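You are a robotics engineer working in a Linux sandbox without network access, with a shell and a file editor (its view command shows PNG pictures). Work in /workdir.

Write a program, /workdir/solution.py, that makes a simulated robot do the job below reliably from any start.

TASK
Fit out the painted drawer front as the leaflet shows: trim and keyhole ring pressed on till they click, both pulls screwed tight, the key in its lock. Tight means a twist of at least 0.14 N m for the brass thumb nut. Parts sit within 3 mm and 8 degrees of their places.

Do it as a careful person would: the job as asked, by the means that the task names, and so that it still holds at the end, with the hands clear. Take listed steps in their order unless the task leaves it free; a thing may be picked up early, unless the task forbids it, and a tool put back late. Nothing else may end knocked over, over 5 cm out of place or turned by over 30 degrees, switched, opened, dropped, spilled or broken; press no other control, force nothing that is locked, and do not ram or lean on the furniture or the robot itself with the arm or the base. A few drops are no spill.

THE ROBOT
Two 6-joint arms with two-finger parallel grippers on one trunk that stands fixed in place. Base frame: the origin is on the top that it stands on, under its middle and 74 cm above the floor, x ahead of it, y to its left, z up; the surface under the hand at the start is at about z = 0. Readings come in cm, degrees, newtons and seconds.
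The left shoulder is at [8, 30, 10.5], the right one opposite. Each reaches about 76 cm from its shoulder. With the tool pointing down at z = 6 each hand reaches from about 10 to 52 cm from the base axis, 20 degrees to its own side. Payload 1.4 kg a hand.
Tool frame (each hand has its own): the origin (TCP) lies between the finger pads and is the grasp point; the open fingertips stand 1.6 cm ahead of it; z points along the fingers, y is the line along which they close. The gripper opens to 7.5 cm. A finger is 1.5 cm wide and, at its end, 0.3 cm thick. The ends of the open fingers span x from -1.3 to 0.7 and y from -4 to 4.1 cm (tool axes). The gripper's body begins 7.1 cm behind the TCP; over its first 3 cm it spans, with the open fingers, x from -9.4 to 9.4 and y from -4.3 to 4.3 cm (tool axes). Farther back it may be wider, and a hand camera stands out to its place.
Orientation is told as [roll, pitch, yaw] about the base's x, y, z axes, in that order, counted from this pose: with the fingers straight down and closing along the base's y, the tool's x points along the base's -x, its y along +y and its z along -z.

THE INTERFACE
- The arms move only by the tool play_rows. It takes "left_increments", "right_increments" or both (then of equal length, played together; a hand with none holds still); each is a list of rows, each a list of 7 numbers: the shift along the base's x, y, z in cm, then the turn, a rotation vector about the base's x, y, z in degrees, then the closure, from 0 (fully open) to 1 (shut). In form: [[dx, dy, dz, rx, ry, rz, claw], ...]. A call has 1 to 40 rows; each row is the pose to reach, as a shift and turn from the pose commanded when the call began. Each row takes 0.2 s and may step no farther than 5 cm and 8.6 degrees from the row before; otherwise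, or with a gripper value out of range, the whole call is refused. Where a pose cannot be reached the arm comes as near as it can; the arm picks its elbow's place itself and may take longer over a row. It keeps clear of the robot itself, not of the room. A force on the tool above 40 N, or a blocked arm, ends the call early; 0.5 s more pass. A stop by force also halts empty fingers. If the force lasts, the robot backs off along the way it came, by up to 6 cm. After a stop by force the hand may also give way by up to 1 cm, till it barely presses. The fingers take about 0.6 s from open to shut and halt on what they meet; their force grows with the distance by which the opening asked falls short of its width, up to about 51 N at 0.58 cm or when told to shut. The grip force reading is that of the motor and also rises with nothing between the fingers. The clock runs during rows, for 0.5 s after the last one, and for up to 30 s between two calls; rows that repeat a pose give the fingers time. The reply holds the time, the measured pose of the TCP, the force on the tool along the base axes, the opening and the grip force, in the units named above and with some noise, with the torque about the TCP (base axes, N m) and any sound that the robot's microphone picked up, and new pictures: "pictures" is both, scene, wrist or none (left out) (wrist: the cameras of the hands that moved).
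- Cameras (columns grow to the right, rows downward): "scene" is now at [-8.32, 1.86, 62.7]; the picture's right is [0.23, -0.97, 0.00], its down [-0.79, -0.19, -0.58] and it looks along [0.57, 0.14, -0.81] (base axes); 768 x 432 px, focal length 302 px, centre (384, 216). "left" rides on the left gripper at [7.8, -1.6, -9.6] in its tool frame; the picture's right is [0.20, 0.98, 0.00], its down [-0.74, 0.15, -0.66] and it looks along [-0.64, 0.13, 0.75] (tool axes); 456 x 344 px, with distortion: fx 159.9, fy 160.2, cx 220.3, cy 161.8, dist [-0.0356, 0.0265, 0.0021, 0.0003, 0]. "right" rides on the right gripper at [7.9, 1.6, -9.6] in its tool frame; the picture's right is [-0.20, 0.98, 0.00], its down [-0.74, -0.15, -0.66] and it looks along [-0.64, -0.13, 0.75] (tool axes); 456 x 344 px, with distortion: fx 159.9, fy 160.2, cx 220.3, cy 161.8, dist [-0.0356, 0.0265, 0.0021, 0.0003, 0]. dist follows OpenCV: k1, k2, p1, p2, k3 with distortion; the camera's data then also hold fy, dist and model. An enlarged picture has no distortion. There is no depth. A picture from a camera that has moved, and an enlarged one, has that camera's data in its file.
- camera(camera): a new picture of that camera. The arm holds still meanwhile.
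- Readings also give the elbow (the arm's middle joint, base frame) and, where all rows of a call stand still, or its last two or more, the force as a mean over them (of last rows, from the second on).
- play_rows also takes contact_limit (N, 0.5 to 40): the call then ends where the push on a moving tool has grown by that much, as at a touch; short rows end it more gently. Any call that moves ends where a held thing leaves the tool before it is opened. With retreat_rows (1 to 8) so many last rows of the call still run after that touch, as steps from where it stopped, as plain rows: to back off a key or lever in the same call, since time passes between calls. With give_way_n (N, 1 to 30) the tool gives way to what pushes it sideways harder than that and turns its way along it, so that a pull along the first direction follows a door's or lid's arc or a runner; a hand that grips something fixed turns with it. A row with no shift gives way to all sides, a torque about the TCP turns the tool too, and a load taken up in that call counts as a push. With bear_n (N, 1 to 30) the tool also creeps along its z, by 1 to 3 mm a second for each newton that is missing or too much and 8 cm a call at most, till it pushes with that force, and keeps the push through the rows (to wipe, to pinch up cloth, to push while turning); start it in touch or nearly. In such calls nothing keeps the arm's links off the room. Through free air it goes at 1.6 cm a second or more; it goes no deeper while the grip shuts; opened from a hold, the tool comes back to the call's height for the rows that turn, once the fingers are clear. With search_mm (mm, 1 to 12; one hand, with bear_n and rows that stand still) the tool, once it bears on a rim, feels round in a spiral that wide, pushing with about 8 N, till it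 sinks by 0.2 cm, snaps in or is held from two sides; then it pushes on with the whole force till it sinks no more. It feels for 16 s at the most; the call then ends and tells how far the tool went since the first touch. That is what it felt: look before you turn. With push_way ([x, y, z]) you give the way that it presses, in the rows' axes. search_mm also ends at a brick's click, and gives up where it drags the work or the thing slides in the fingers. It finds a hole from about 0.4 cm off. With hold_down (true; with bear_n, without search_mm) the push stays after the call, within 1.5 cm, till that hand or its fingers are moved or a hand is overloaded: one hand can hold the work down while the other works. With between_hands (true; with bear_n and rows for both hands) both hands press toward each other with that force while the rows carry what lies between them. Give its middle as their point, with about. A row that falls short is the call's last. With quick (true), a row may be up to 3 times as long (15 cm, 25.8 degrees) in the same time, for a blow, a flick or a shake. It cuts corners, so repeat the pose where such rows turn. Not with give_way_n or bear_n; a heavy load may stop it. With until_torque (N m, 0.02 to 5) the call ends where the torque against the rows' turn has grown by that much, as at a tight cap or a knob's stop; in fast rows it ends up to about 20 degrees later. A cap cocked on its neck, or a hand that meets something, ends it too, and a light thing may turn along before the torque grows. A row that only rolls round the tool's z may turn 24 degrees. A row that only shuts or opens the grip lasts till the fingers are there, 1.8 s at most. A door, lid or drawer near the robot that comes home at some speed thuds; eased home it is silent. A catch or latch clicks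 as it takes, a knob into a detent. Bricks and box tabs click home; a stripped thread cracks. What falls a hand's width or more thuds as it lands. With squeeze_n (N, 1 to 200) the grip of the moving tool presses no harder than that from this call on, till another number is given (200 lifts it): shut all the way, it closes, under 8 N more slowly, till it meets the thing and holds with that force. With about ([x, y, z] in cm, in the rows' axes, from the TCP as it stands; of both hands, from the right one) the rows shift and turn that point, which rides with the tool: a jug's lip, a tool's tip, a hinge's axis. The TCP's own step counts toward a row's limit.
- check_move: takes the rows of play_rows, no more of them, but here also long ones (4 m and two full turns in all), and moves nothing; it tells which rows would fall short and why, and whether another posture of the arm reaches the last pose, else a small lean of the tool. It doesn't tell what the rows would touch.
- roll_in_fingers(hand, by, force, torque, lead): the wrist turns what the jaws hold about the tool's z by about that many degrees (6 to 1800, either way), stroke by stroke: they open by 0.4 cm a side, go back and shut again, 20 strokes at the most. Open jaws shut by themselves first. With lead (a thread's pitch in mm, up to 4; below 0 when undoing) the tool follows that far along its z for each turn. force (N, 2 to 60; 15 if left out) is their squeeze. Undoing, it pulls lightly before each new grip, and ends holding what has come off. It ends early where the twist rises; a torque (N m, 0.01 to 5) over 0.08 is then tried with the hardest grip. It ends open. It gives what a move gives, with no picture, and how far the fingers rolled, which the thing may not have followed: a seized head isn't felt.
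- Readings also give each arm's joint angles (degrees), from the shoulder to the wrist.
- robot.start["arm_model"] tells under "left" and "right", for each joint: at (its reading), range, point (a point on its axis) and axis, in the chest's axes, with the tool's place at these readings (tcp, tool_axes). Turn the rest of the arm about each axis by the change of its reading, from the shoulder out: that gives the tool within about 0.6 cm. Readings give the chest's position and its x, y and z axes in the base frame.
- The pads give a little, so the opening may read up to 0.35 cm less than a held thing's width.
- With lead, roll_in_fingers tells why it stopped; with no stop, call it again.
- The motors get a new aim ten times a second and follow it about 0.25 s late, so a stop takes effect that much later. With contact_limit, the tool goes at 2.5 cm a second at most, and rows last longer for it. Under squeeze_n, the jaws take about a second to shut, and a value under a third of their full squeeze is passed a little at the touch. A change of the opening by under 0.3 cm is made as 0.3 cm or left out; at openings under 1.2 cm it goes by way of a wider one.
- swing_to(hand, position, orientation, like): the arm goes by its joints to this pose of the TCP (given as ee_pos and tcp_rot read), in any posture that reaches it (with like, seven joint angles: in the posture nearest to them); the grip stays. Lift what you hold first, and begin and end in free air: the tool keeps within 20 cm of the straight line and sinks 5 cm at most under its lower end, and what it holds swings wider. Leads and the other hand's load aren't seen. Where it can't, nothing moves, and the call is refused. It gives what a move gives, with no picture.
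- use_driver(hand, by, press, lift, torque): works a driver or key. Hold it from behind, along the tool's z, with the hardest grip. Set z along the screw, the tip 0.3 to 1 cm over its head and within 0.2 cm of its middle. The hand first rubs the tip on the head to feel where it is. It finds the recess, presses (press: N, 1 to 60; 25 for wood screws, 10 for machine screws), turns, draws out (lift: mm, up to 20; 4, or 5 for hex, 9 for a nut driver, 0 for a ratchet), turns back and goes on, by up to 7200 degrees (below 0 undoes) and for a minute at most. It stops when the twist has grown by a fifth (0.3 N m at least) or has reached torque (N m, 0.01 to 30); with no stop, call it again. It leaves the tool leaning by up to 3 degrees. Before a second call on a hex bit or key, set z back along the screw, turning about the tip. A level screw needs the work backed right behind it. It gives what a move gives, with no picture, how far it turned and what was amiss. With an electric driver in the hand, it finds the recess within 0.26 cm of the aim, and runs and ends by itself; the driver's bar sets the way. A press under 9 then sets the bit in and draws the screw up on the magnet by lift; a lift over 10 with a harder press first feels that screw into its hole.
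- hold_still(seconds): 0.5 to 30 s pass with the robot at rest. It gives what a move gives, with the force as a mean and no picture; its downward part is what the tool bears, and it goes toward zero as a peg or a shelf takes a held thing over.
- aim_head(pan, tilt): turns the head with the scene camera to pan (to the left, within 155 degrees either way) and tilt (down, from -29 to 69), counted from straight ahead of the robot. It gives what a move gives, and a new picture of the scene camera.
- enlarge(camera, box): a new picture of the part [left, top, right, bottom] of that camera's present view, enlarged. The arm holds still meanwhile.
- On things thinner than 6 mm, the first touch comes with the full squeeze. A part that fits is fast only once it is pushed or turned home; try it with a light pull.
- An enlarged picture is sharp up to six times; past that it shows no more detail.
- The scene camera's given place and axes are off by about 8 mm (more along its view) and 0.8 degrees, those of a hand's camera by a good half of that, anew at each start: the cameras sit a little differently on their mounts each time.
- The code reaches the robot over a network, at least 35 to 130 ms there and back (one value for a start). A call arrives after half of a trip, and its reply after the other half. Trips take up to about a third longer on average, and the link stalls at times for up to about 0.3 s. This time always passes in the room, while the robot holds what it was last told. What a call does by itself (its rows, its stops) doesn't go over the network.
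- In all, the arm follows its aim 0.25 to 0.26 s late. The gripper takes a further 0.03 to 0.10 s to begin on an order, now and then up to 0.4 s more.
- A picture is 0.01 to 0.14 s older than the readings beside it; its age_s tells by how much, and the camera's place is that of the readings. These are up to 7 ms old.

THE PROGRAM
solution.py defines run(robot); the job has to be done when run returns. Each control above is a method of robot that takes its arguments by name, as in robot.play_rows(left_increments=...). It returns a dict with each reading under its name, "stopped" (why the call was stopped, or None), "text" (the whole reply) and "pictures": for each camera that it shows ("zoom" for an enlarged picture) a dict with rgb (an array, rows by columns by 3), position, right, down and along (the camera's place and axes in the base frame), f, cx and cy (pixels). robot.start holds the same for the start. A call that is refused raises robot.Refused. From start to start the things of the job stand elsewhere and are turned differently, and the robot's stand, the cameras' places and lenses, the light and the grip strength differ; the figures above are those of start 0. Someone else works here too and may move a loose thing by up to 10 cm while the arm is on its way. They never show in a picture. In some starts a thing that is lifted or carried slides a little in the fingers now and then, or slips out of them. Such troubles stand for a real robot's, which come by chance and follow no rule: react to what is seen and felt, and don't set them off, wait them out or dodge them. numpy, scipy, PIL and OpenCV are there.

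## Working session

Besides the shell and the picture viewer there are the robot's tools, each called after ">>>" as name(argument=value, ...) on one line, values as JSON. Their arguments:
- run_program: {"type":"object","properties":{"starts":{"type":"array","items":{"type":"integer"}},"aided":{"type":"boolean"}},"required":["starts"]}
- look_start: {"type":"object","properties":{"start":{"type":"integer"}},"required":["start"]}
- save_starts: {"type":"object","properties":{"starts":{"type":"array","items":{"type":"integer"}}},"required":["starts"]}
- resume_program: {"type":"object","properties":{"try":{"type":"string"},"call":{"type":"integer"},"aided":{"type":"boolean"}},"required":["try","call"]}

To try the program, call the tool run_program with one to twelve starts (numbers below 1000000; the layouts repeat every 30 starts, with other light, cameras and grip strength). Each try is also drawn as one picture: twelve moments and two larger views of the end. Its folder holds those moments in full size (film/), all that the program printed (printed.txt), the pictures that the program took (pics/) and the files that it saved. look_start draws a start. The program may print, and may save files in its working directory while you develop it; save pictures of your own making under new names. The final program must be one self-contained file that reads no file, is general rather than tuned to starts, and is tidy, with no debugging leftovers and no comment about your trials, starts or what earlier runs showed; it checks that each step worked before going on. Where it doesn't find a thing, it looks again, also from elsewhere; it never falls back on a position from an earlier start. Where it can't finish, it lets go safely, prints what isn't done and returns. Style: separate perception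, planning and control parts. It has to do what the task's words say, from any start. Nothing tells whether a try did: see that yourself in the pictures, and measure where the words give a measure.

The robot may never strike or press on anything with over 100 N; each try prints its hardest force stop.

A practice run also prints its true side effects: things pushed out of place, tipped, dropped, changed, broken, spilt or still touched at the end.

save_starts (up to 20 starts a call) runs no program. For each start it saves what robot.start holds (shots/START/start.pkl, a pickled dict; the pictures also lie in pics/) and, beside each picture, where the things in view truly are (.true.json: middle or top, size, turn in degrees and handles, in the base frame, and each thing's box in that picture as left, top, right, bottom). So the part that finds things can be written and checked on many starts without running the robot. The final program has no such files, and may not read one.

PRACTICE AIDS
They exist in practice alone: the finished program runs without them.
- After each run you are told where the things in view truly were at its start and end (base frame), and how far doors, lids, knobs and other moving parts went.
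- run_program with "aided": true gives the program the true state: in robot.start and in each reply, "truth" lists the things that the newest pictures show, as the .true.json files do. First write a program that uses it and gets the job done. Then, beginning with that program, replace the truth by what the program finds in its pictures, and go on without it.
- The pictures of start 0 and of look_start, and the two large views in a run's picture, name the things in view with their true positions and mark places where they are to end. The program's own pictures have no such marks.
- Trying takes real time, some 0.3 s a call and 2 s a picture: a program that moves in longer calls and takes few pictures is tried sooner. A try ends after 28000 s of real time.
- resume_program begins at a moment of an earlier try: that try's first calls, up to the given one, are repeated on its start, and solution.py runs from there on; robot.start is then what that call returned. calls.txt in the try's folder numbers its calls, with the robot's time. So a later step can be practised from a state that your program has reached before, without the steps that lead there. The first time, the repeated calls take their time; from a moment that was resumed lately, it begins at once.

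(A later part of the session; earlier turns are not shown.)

```bash
cd /workdir; cat dev/tools.py dev/ba.py dev/base.py dev/exp.py dev/exp2.py dev/build.py solution.py; cat dev/m7.py
```

```text
import sys,pickle,glob,time
sys.path.insert(0,'/workdir/dev')
import build; S=build.load()
from sol import *
from mont import mont
from stitch import stitch
np.set_printoptions(precision=3,suppress=True,linewidth=170)
def load(run): return pickle.load(open(glob.glob(f'/workdir/runs/{int(run):03d}_*/log.pkl')[0],'rb'))
def cam_pose(p): return make_pose(Rotation.from_matrix(np.array([p['right'],p['down'],p['along']]).T).as_matrix(),p['position'])
def mkview(p,pose=None):
    rgb=p['rgb']; c=(p['cx'],p['cy'])
    if 'dist' in p:
        K=np.array([[p['f'],0,p['cx']-.5],[0,p['fy'],p['cy']-.5],[0,0,1]]); K2=K.copy(); K2[1,1]=p['f']
        m=cv2.initUndistortRectifyMap(K,np.array(p['dist']),None,K2,rgb.shape[1::-1],cv2.CV_32FC1); rgb=cv2.remap(rgb,*m,cv2.INTER_CUBIC)
    return View(rgb,p['f'],c,cam_pose(p) if pose is None else pose)
def overlay(view,bodies,which=None,scale=2,edges=None):
    im=cv2.resize(view.rgb,None,fx=scale,fy=scale,interpolation=cv2.INTER_CUBIC)
    d=Drawing(view,bodies)
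    for b in (range(len(bodies)) if which is None else which):
        e=d.edges(b,2.0)
        if e is None: continue
        e.search(2.5)
        for u,t,o in zip(e.pixels,e.trust()/e.weights,e.offsets):
            c=(0,255,0) if t>.3 and abs(o)<1.2 else (255,0,255)
            x,y=(u*scale).astype(int); im[y,x]=c
    return im
def ortho(v,x0,x1,y0,y1,z,res,grid=1.0):
    xs=x1-(np.arange(int((x1-x0)/res))+.5)*res; ys=y1-(np.arange(int((y1-y0)/res))+.5)*res
    Y,X=np.meshgrid(ys,xs); u=v.project(np.stack([X,Y,np.full_like(X,z)],-1))-.5
    im=cv2.remap(v.rgb,u[...,0].astype('f4'),u[...,1].astype('f4'),cv2.INTER_CUBIC)
    if grid:
        for x in range(int(np.ceil(x0)),int(np.floor(x1))+1):
            r=int((x1-x)/res); cv2.putText(im,str(x),(0,r),0,.4,(255,255,255))
            for y in range(int(np.ceil(y0)),int(np.floor(y1))+1):
                c=int((y1-y)/res); cv2.drawMarker(im,(c,r),(0,255,255),cv2.MARKER_CROSS,4)
        for y in range(int(np.ceil(y0)),int(np.floor(y1))+1): cv2.putText(im,str(y),(int((y1-y)/res),12),0,.4,(255,255,255))
    return im
def save(im,name='o'): cv2.imwrite(f'/workdir/pics/{name}.png',im[...,::-1])
def loadW(run):
    W=pickle.load(open(glob.glob(f'/workdir/runs/{int(run):03d}_*/W.pkl')[0],'rb'))
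    for w in W: w['views']=[View(*v) for v in w['views']]
    return W
KINDS={k.name:k for k in vars(S).values() if isinstance(k,Kind)}; KINDS.update({k.name:k for k in LEAVES})
def dots(v,bodies,which,col=(0,255,0),sp=4.):
    im=v.rgb.copy(); d=Drawing(v,bodies)
    for b in which:
        e=d.edges(b,sp)
        if e is not None:
            for u in e.pixels.astype(int): im[u[1],u[0]]=col
    return im
from tools import *
from scipy.spatial import cKDTree
def adjust(groups, make, P, free, iters=4, reach=3, sig=.3, occl=None, verbose=True, posesig=(2,3),bg=None):
    """groups: list of dict(views=[...], pose=body pose). make(P)->(list of Shapes behind, Shape)."""
    P=dict(P); P0=dict(P); d=.02
    for it in range(iters):
        cache={}
        n=len(free); A=np.eye(n)/sig**2; b=np.array([(P0[k]-P[k])/sig**2 for k in free]); keep=[]; tot=[]
        for g in groups:
            R=[];J=[];W=[]
            for v in g['views']:
                fr=g.get("front",[]); gr=Drawing(v,g.get("behind",[])); ex=getattr(v,"extra",{}); key=str(ex)
                if bg: gr.materials[0]=MATERIALS.index(bg)
                if key not in cache: cache[key]=make({**P,**ex}),[make({**P,**ex,k:P[k]+d}) for k in free]
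                sh,pert=cache[key]
                def ed(s,sp):
                    dr=Drawing(v,[(x,g['pose']) for x in s]+fr,gr); E=[dr.edges(i,sp) for i in range(len(s))]; return [e for e in E if e is not None]
                E=ed(sh,3.0)
                if not E: continue
                for e in E: e.search(reach)
                r,j=map(np.concatenate,zip(*(e.linearised(np.eye(4),g['pose'][:3,3]) for e in E)))
                u=np.vstack([e.pixels for e in E]); nn=np.vstack([e.normals for e in E]); t=np.concatenate([e.trust() for e in E]); mi=np.concatenate([e.inner for e in E])
                jp=np.zeros((len(r),n))
                for i,s in enumerate(pert):
                    F=ed(s,1.0); u2=np.vstack([e.pixels for e in F]); n2=np.vstack([e.normals for e in F]); m2=np.concatenate([e.inner for e in F])
                    dd,k=cKDTree(np.c_[u2,n2*8,m2*50]).query(np.c_[u,nn*8,mi*50])
                    x=((u2[k]-u)*(nn+n2[k])/2).sum(1); jp[:,i]=np.where((dd<3.5)&(np.abs(x)>1e-3),x/d,0)
                w=t/(1+(r/(.4*reach))**2)**2*g.get('w',1)
                R.append(r);J.append(np.c_[j,jp]);W.append(w)
            if not R: keep.append(None); continue
            r,Jm,w=map(np.concatenate,(R,J,W))
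            N=Jm.T@(Jm*w[:,None]); rhs=-Jm.T@(w*r); N[:6,:6]+=np.linalg.inv(g.get('cov',spread(*posesig)))
            Ni=np.linalg.inv(N[:6,:6]); A+=N[6:,6:]-N[6:,:6]@Ni@N[:6,6:]; b+=rhs[6:]-N[6:,:6]@Ni@rhs[:6]
            keep.append((Ni,N[:6,6:],rhs[:6])); tot.append(np.sqrt((w*r*r).sum()/w.sum()))
        x=np.linalg.solve(A,b)
        for k,v in zip(free,x): P[k]+=v
        for g,kp in zip(groups,keep):
            if kp: g['pose']=nudged(g['pose'],kp[0]@(kp[2]-kp[1]@x))
        if verbose: print(it,'rms',np.round(tot,2))
    sd=np.sqrt(np.diag(np.linalg.inv(A)))
    print(' '.join(f'{k}={P[k]:.3f}({s:.3f})' for k,s in zip(free,sd)))
    return P
def wrist_groups(L):
    G=[]
    for i,(n,k,o) in enumerate(L):
        if n=='play_rows' and o.get('pictures'):
            side=list(o['pictures'])[0]; G.append(dict(views=[],native=mkview(o['pictures'][side]),side=side,i=i,o=o,idx=[]))
        if n=='enlarge' and G and k['camera']==G[-1]['side']: G[-1]['views'].append(mkview(o['pictures']['zoom'])); G[-1]['idx'].append(i)
    return G
import numpy as np, pickle, time
from scipy.spatial.transform import Rotation as Rot
R_DOWN = np.diag([-1.0, 1.0, -1.0])
def rv(v): return Rot.from_rotvec(np.radians(v)).as_matrix()
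def logR(R): return np.degrees(Rot.from_matrix(R).as_rotvec())
def rpy(a): return Rot.from_euler('xyz', a, degrees=True).as_matrix() @ R_DOWN
def T(R=np.eye(3), p=(0,0,0)):
    M=np.eye(4); M[:3,:3]=R; M[:3,3]=p; return M
def inv(M): return T(M[:3,:3].T, -M[:3,:3].T@M[:3,3])
J=[0,1,3,4,5,6]
class Kin:
    def __init__(s, start, side):
        m=start['arm_model'][side]
        s.q0=np.array(m['at'])[J]; s.lim=np.array(m['range'])[J]
        c=np.array(start['chest position'])
        s.pt=np.array(m['point'])[J]+c; s.ax=np.array(m['axis'])[J]; s.ax/=np.linalg.norm(s.ax,axis=1)[:,None]
        s.T0=T(Rot.from_matrix(np.array(m['tool_axes']).T).as_matrix(), np.array(m['tcp'])+c)
    def fk(s,q,jac=False):
        M=np.eye(4); A=[];P=[]
        for i in range(6):
            A.append(M[:3,:3]@s.ax[i]); P.append(M[:3,:3]@s.pt[i]+M[:3,3])
            R=rv(s.ax[i]*(q[i]-s.q0[i])); M=M@T(R,s.pt[i]-R@s.pt[i])
        M=M@s.T0
        if not jac: return M
        A=np.array(A);P=np.array(P)
        return M, np.vstack([np.radians(np.cross(A,M[:3,3]-P)).T, A.T]),A,P
    def ik(s,G,q=None):
        q=np.array([0,25,76,79,90,0.]) if q is None else np.array(q,float)
        for it in range(100):
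            M,Jc,_,_=s.fk(q,True)
            e=np.r_[G[:3,3]-M[:3,3], logR(G[:3,:3]@M[:3,:3].T)]
            if np.abs(e).max()<1e-3: return q,True
            d=np.linalg.solve(Jc.T@Jc+1e-3*np.eye(6),Jc.T@e)
            d*=min(1,15/np.abs(d).max())
            q=np.clip(q+d,s.lim[:,0],s.lim[:,1])
        return q,False
class Rec:
    def __init__(s,robot): s.r=robot; s.log=[('start',{},robot.start)]; s.last=robot.start; s.start=robot.start
    def __getattr__(s,n):
        f=getattr(s.r,n)
        def g(**k):
            t=time.time(); o=f(**k); o['_wall']=time.time()-t; s.log.append((n,k,o))
            if 'left_ee_pos' in o: s.last=o
            return o
        return g
    def save(s): pickle.dump(s.log,open('log.pkl','wb'))
class Hand:
    def __init__(s,rob,side):
        s.rob=rob; s.side=side; s.kin=Kin(rob.start,side); s.claw=0.0
    def pose(s): r=s.rob.last; return T(rpy(r[s.side+'_tcp_rot']), r[s.side+'_ee_pos'])
    def q(s): return np.array(s.rob.last[s.side+'_joint angles'])[J]
    def rows(s,rows,**k): return s.rob.play_rows(**{s.side+'_increments':[list(map(float,r)) for r in rows]},**k)
    def go(s,G,step=3.0,astep=7.0,**k):
        M=s.pose(); dp=G[:3,3]-M[:3,3]; dr=logR(G[:3,:3]@M[:3,:3].T)
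        n=int(max(1,np.ceil(np.linalg.norm(dp)/step),np.ceil(np.linalg.norm(dr)/astep)))
        return s.rows([np.r_[dp*i/n,dr*i/n,s.claw] for i in range(1,n+1)],**k)
    def err(s,G):
        M=s.pose(); return np.r_[M[:3,3]-G[:3,3],logR(M[:3,:3]@G[:3,:3].T)]
def proj(p,X):
    d=np.array(X)-p['position']; z=d@p['along']
    return np.stack([p['cx']+p['f']*(d@p['right'])/z, p['cy']+p['f']*(d@p['down'])/z],-1)
def camT(p): return T(Rot.from_matrix(np.array([p['right'],p['down'],p['along']]).T).as_matrix(),p['position'])
def goq(h,q1):
    q0=h.q(); q1=np.array(q1,float)
    n=max(1,int(np.ceil(np.abs(q1-q0).max()/3.5)))
    for a in range(0,n,20):
        Ma=h.kin.fk(q0+(q1-q0)*a/n); rows=[]
        for i in range(a+1,min(n,a+20)+1):
            G=h.kin.fk(q0+(q1-q0)*i/n); rows.append(np.r_[G[:3,3]-Ma[:3,3],logR(G[:3,:3]@Ma[:3,:3].T),h.claw])
        r=h.rows(rows)
    return r
import sys,pickle,time
sys.path.insert(0,'/workdir/dev')
from tools import *
from base import Rec
def stacked(*shapes):
    out=[]
    for i,s in enumerate(shapes): out+=s.pieces
    return Shape(out)
KIT=stacked(SHEET,BOARD)
def truth(o): return o.get('truth',[])
def setup(robot):
    rob=Rec(robot); link=Link(rob)
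    th=truth(robot.start); th=th['things'] if isinstance(th,dict) else th
    k=np.mean([t['centre'] for t in th if 'plate' in t['name']],0)+[7.2,0,0]; k[2]=3.4
    link.base=make_pose(position=-k)
    return rob,link,Arm(link,'left'),Arm(link,'right')
def down(x,y,z,roll=0,lean=0): return make_pose(rotation(roll*Z_AXIS)@rotation(lean*Y_AXIS)@FINGERS_DOWN,(x,y,z))
def goto(a,G):
    q=a.linkage.solve(a.errors.reading_for(G)); assert a.linkage.slack(q)>-3,(q,G)
    a.swing([q])
def fix(a,pts=None,scen=None,**k):
    v=[a.view()]+([a.view(pts)] if pts is not None else []); b=a.pose(); f=a.locate(v,scen or KIT,**k)
    print('  fix',a.side,step_between(b,a.pose()).round(2),'match %.2f'%f.match,f.samples); return v
from exp import *
def grasp_pose(kind,yaw,lean,point=0):
    axes=rotation(yaw*Z_AXIS)@rotation(lean*Y_AXIS)@FINGERS_DOWN
    G=make_pose(axes,kind.grip_points[point]-axes@[.05,0,FINGERTIP-.4])
    low=apply(G,[(.62,0,FINGERTIP),(-.51,0,FINGERTIP)])[:,2].min()
    return raised(G,max(0,kind.floor-low))
def heard(r): return [l for l in r['text'].split('\n') if not l.startswith(('left','right','chest','head','t:'))]
def around(shape,pose,pad=.8,maxr=5):
    c=np.clip(shape.corners,-maxr,maxr); return apply(pose,c+np.sign(c-c.mean(0))*pad)
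class Exp:
    def __init__(s,rob,L,R): s.rob=rob; s.L=L; s.R=R; s.pieces=list(KIT.pieces); s.scen=KIT; s.log=[]
    def start(s,arms=None):
        for a,g in ((s.L,1),(s.R,-1)):
            if arms is None or a in arms:
                goto(a,down(3,g*14,9)); f=a.calibrate(KIT); print('mount',a.mount[:3,3],f.match); fix(a)
            s.park(a)
    def space(s,a):
        cols=[(b.linkage.points[0]-[0,0,7],b.linkage.points[0]+[0,0,7],4.5) for b in (s.L,s.R)]+[(apply(a.link.base,(0,0,0)),apply(a.link.base,(-3,0,60)),3.)]
        return Workspace(a.errors,cols,Relief(s.pieces))
    def goto(s,a,G,load=None):
        q=a.linkage.solve(a.errors.reading_for(G)); assert a.linkage.slack(q)>-3,(q,G)
        a.swing(s.space(a).route(a.angles(),q,both_fingers(a.gap()) if load is None else load))
    def up(s,a,z): a.swing([s.space(a).lifted(a.angles(),z)])
    def plan(s,a,kind,P,seat,drop=0):
        t=time.time(); g,c=grasps_of(kind); w=s.space(a); c=c+w.costs(P@g,kind.width+1.4,2.5)
        seats=turns_of(seat,kind.symmetry); C=w.costs((np.array([raised(x,drop) for x in seats])[:,None]@g).reshape(-1,4,4),kind.width+.5,kind.entry+1.2-seat[2,3]).reshape(len(seats),-1)+c
        C+=np.array([(np.linalg.norm(step_between(P,x)[3:])/180)**2 for x in seats])[:,None]*(3 if kind is LONG_MOULDING else .3)
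        i,j=np.unravel_index(np.argmin(C),C.shape); print('plan',C[i,j],c[j],'seat turn',i,'grasp yaw %.0f lean %.0f'%(yaw_of(g[j]@make_pose(FINGERS_DOWN)),180-tilt_of(g[j])),g[j][:3,3].round(2),'%.2fs'%(time.time()-t))
        return g[j],seats[i]
    def park(s,a): a.swing([np.array([-45,-10,95,70,90,0.])])
    def note(s,tag,views,**k): s.log.append(dict(tag=tag,views=[(v.rgb,v.focal,v.centre,v.pose) for v in views],**k))
    def truth(s,name):
        for n,k,o in s.rob.log[::-1]:
            th=truth(o); th=th['things'] if isinstance(th,dict) else th
            if th: return [((np.array(t['centre'])+s.L.link.base[:3,3]).round(2).tolist(),t['yaw'],t['tilt']) for t in th if name.split()[-1] in t['name']]
    def look_part(s,a,kind,P,reach=[25,18,12,8,5,3,2],cov=None):
        v=[a.view(),a.view(around(kind.shape,P))]; b=a.pose()
        f=a.locate(v,s.scen); g=(gripper_shape(a.gap()),a.pose())
        F=fit_shape(v,kind.shape,P,spread(np.array([.5,.5,.1]),np.array([.5,.5,5])) if cov is None else cov,reach,behind=[(s.scen,np.eye(4))],in_front=[g])
        print('  look',step_between(b,a.pose()).round(2),'m%.2f'%f.match,'part',F.pose[:3,3].round(2),rotation_vector(F.pose[:3,:3]).round(1),'m%.2f'%F.match)
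        s.note('part',v,kind=kind.name,pose=F.pose,tool=a.pose(),gap=a.gap()); return F.pose
    def look_held(s,a,kind,H,seat=None,cov=None):
        T=a.pose(); pts=around(kind.shape,T@H)
        if seat is not None: pts=np.vstack([pts,around(kind.shape,seat)])
        v=[a.view(),a.view(pts)]; f=a.locate(v,s.scen,in_hand=[(kind.shape,H)]); T2=a.pose()
        F=fit_shape(v,kind.shape,T2@H,spread(.15,2.) if cov is None else cov,[14,9,6,4,3,2],behind=[(s.scen,np.eye(4))],in_front=[(gripper_shape(a.gap()),T2)])
        H2=inverse(T2)@F.pose
        print('  held',step_between(T,T2).round(2),'m%.2f'%f.match,'dH',step_between(T2@H,F.pose).round(2),'m%.2f'%F.match,'err',step_between(seat,F.pose).round(2) if seat is not None else F.pose[:3,3].round(2))
        s.note('held',v,kind=kind.name,pose=F.pose,tool=T2,gap=a.gap()); return H2
    def pick(s,a,kind,P,g,lift=2.5):
        print('PICK',kind.name)
        a.closure=1-min(7.5,kind.width+1.4)/7.5
        q=a.errors.angles_for(P@g); w=s.space(a); a.swing(w.route(a.angles(),w.lifted(q,(P@g)[2,3]+6),both_fingers(4))); fix(a,scen=s.scen); a.glide(raised(P@g,2.5)); P=s.look_part(a,kind,P)
        a.glide(raised(P@g,1.0),.4); P=s.look_part(a,kind,P,[8,5,3,2]); a.glide(P@g,.2); a.glide(P@g); P=s.look_part(a,kind,P,[5,3,2]); print('  at',step_between(P@g,a.pose()).round(2))
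        r=a.set_gap(0); print('  gap',a.gap(),a.read('grasp_force'),heard(r)); H=inverse(a.pose())@P
        H=s.look_held(a,kind,H); r=a.shift(np.array([0,0,lift,0,0,0.]),.5); print('  gap',a.gap(),heard(r)); H=s.look_held(a,kind,H); print('  truth',s.truth(kind.name)); return H
    def hover(s,a,kind,H,seat,off=(0,0,0,0,0,0)):
        top=seat.copy(); top[2,3]=kind.entry; top=nudged(top,np.array(off,float))
        w=s.space(a); G=top@inverse(H); s.up(a,7); a.swing(w.route(a.angles(),w.lifted(a.errors.angles_for(G),G[2,3]+3.5),apply(H,kind.shape.points[::10]))); fix(a,scen=s.scen,in_hand=[(kind.shape,H)])
        for h in (1.2,.35,.3,.3):
            a.glide(raised(top,h)@inverse(H),.4); H=s.look_held(a,kind,H,seat)
            e=step_between(top,a.pose()@H)
            if h<1 and np.linalg.norm(e[:2])<.06: break
        return H
    def show(s,a,H,seat,r): print('   ',step_between(seat,a.pose()@H).round(2),'F',a.force().round(1),'gap',a.gap(),heard(r))
    def job(s,a,kind,P,seat,press=(4,8,14,22,30)):
        g,seat=s.plan(a,kind,P,seat); H=s.pick(a,kind,P,g); print('PLACE'); H=s.hover(a,kind,H,seat)
        r=a.shift(np.array([0,0,-(a.pose()@H)[2,3]+seat[2,3]-.8,0,0,0]),.06,contact_limit=3); s.show(a,H,seat,r); H=s.look_held(a,kind,H,seat)
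        for n in press:
            r=a.play([np.zeros(6)]*10,bear_n=n); print('  bear',n); s.show(a,H,seat,r); H=s.look_held(a,kind,H,seat)
            if 'snap' in r['text']: break
        s.release(a,kind,H,seat)
    def release(s,a,kind,H,seat):
        if a.force()[2]>3: r=a.play([np.zeros(6)]*10,bear_n=1); print('  relieve'); s.show(a,H,seat,r)
        P=a.pose()@H; r=a.set_gap(kind.width+1.0); print('  open',a.force().round(1),heard(r)); a.shift(np.array([0,0,3,0,0,0.]),.4)
        P=s.look_part(a,kind,seat if kind is not NUT else P,[14,9,6,4,3,2],spread(.2,2)); print('  RESULT',step_between(seat,P).round(2),s.truth(kind.name))
        s.pieces+=moved(kind.shape.pieces,P); s.scen=Shape(s.pieces); s.up(a,8)

    def lay(s,a,kind,P,seat,drop):
        g,seat=s.plan(a,kind,P,seat,drop); H=s.pick(a,kind,P,g,lift=4 if kind is KEY else 2.5); print('PLACE'); H=s.hover(a,kind,H,seat)
        for i in range(6):
            z=(a.pose()@H)[2,3]-seat[2,3]-drop
            if z<.08 or a.force()[2]>8: break
            r=a.shift(np.array([0,0,-min(z,.5),0,0,0]),.06,contact_limit=4); s.show(a,H,seat,r); H=s.look_held(a,kind,H,seat)
        return H,seat
import glob,sys,types
def source(upto='p99'):
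    return ''.join(open(f).read() for f in sorted(glob.glob('/workdir/src/p*.py')) if f.split('/')[-1][:3]<=upto)
def load(upto='p99'):
    import os
    path=f'/tmp/sol_{os.getpid()}.py'; open(path,'w').write(source(upto))
    m=types.ModuleType('sol'); m.__file__=path; sys.modules['sol']=m
    exec(compile(source(upto),path,'exec'),m.__dict__); return m
if __name__=='__main__': open('/workdir/solution.py','w').write(source())
import sys
sys.path.insert(0,'/workdir/dev')
from exp2 import *
def run(robot):
    rob,link,L,R=setup(robot)
    try:
        W=Exp(rob,L,R); W.start()
        W.job(L,RING,flat_pose(20.2,38.45,SHEET_LEVEL),RING.seats[0])
        H,seat=W.lay(L,PLATE,flat_pose(-7.2,34.5,SHEET_LEVEL+.8),PLATE.seats[0],.5); W.release(L,PLATE,H,seat)
        H,seat=W.lay(L,BAIL,flat_pose(1.05,33.5,SHEET_LEVEL+.4),BAIL.seats[0],.1); W.release(L,BAIL,H,seat)
        W.park(L)
        H,seat=W.lay(R,KEY,flat_pose(20.3,-38.5,SHEET_LEVEL),KEY.seats[0],-1); W.release(R,KEY,H,seat)
        W.park(R)
        P=flat_pose(15.3,39,SHEET_LEVEL); g,seat=W.plan(L,NUT,P,NUT.seats[1]); H=W.pick(L,NUT,P,g); H=W.hover(L,NUT,H,seat)
        r=L.shift(np.array([0,0,-1.5,0,0,0]),.06,contact_limit=3); W.show(L,H,seat,r); H=W.look_held(L,NUT,H,seat)
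        r=L.play([np.zeros(6)]*10,bear_n=5); W.show(L,H,seat,r); H=W.look_held(L,NUT,H,seat)
        print('NUT CALL',len(rob.log))
        r=L.call('roll_in_fingers',hand='left',by=360,force=15,torque=.2,lead=1); print(r['text']); H=W.look_held(L,NUT,H,seat); print(W.truth('nut'))
    finally: rob.save(); pickle.dump(W.log,open('W.pkl','wb'))
from ba import *
V={k:View(*v) for k,v in pickle.load(open('/workdir/pics/V7.pkl','rb')).items()}
Z=-1.94
sheet=Shape(prism([[-10.6,-41.87],[22.12,-41.87],[22.12,41.87],[-10.6,41.87]],Z-1.4,Z,'sheet','ply_edge'))
def run(name,make,P,free,pose,ids,show,reach=(8,4,2.5),cov=None):
    # every picture gets a small pose freedom of its own
    G=[dict(views=[V[i]],pose=pose.copy(),behind=[(sheet,np.eye(4))],cov=spread(.03,.1)) for i in ids]
    for r in reach: P=adjust(G,make,P,free,iters=3,reach=r,sig=.3,verbose=False) if r==reach[-1] else quiet(G,make,P,free,r)
    ims=[overlay(V[i],[(sheet,np.eye(4))]+[(s,g['pose']) for s in make(P)],[1],scale=1) for i,g in zip(ids,G) if i in show]
    print(name,np.mean([step_between(pose,g['pose']) for g in G],0))
    return P,ims
import io,contextlib
def quiet(G,make,P,free,r):
    with contextlib.redirect_stdout(io.StringIO()): return adjust(G,make,P,free,iters=2,reach=r,sig=.3,verbose=False)
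def O(P): return type('o',(),P)
leafpts=np.array([(11.6,40.15),(10.2,40.05),(10.0,40.6),(8.95,40.15),(8.4,40.6),(7.5,39.95),(6.95,40.2),(6.2,39.35),(5.75,39.4),(4.95,38.4),(4.68,37.15),(5.8,36.5),(6.7,36.85),(7.3,36.45),(8.3,37.05),(8.95,36.85),(9.55,37.65),(10.25,37.65),(10.6,38.5),(11.1,38.75)])-[8.1,38.5]
def leaf(P):
    g=O(P); o=np.array([(P[f'x{i}'],P[f'y{i}']) for i in range(20)])
    return [Shape(prism(o,0,g.h,'teal','teal_side'))]
def rosette(P):
    g=O(P); p=lathe([(g.r,0),(g.r,g.h)],'walnut_side')+face(circle(g.r2),g.h,'walnut')
    for c in circle(g.rb,count=8): p+=dome(g.b,g.h,g.bh,'gold',c)
    return [Shape(p+dome(g.c,g.h,g.ch,'orange'))]
def ring(P):
    g=O(P); return [Shape(lathe([(g.r,0),(g.r,g.h)],'bore')+face(circle(g.r),g.h,'brass_face')+face(circle(g.ri),g.h,'hole'))]
def nut(P):
    g=O(P); return [Shape(lathe([(g.r,0),(g.r,g.h),(g.r2,g.h2)],'brass')+lathe([(g.r2,g.h2),(g.r3,g.h3),(g.r4,g.h4),(.05,2.4)],'brass'))]
def plate(P):
    g=O(P); q=np.array([(P[f'x{i}'],P[f'y{i}']) for i in range(7)])
    half=np.vstack([[[g.w,0]],q,[[0,g.l]],q[::-1]*[-1,1]]); o=np.vstack([half,-half])
    p=prism(o,0,g.h,'brass_face','brass')
    for s in (1,-1): p+=face(circle(g.hr,(0,s*3.2)),g.h,'hole')
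    return [Shape(p)]
def bail(P):
    g=O(P); p=[]
    for s in (1,-1):
        p+=tube([(-.7,s*3.2,g.z0,g.r0),(g.x1,s*g.y1,g.z1,g.r1),(g.x2,s*g.y2,g.z2,g.r2),(g.x3,s*g.y3,g.z3,g.r3),(g.x4,s*g.y4,g.z4,g.r4),(g.kx,s*g.kl2,g.kz,g.r4)],'brass')
        p+=lathe([(g.er,0),(g.er,g.eh)],'brass',(0,s*3.2))+face(circle(g.er,(0,s*3.2)),g.eh,'brass_face')+face(circle(g.hr,(0,s*3.2)),g.eh,'bore')
    p+=moved(lathe([(g.kr2,-g.kl2),(g.kr,-g.kl),(g.kr,g.kl),(g.kr2,g.kl2)],'brass'),make_pose(rotation([90,0,0]),(g.kx,0,g.kz)))
    return [Shape(p)]
def key(P):
    g=O(P); bow=lathe([(g.r,-g.t),(g.r,g.t)],'key')+face(circle(g.r),g.t,'key_face')+face(circle(g.r),-g.t,'key_face',-1)
    b=prism(rectangle(g.bw,g.bw),0,g.bh,'block','block_side')
    return [Shape(b+lathe([(g.sr,g.bh),(g.sr,g.z-g.r)],'key')+moved(bow,make_pose(rotation([0,90,0]),(0,0,g.z))))]
if __name__=='__main__':
    ims=[]; R={}
    P={**{f'x{i}':p[0] for i,p in enumerate(leafpts)},**{f'y{i}':p[1] for i,p in enumerate(leafpts)},'h':1.15}
    R['leaf'],im=run('leaf',leaf,P,list(P),flat_pose(8.1,38.5,Z),[0,5,10,15,22,27,31],[5,15]); ims+=im
    P=dict(r=1.65,r2=1.62,h=1.05,rb=1.0,b=.37,bh=.35,c=.5,ch=.4)
    R['ros'],im=run('ros',rosette,P,list(P),flat_pose(19.26,25,Z),[0,18,24,14,22],[18,24]); ims+=im
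    P=dict(r=1.3,h=1.0,ri=.62)
    R['ring'],im=run('ring',ring,P,list(P),flat_pose(20.06,38.5,Z),[0,17,23,14],[17,23],(25,12,5,2.5)); ims+=im
    P=dict(r=1.08,h=1.1,r2=.68,h2=1.5,r3=.66,h3=1.95,r4=.45,h4=2.25)
    R['nut'],im=run('nut',nut,P,list(P),flat_pose(15.26,39,Z),[0,16,22,14,31],[16,31]); ims+=im
    q=[(1.4,.6),(1.7,1.4),(1.2,2.25),(1.68,3.15),(1.2,4.0),(1.25,4.75),(.6,5.4)]
    P={**{f'x{i}':p[0] for i,p in enumerate(q)},**{f'y{i}':p[1] for i,p in enumerate(q)},'h':.4,'w':1.85,'l':6,'hr':.37}
    R['plate'],im=run('plate',plate,P,list(P),flat_pose(-7.24,34.5,Z+.8),[3,32,27,28,4,31],[32,28]); ims+=im
    P=dict(z0=.3,r0=.25,x1=-1.7,y1=3.25,z1=.3,r1=.27,x2=-2.7,y2=3.5,z2=.3,r2=.38,x3=-3.8,y3=3.1,z3=.3,r3=.42,x4=-4.25,y4=1.8,z4=.3,r4=.4,kx=-4.3,kz=.38,kl=.7,kl2=1.3,kr=.78,kr2=.42,er=.85,eh=.6,hr=.37)
    R['bail'],im=run('bail',bail,P,list(P),flat_pose(1.0,33.5,Z+.4),[4,9,28,33,27,31,3],[4,28,33,9]); ims+=im
    P=dict(r=1.2,t=.25,z=4.6,bw=1.3,bh=2.0,sr=.25)
    R['key'],im=run('key',key,P,list(P),flat_pose(20.26,-38.5,Z),[51,55,60],[51,55],(25,12,5,2.5)); ims+=im
    mont(ims,'/workdir/pics/w.png',4); pickle.dump(R,open('/workdir/pics/parts.pkl','wb'))
```

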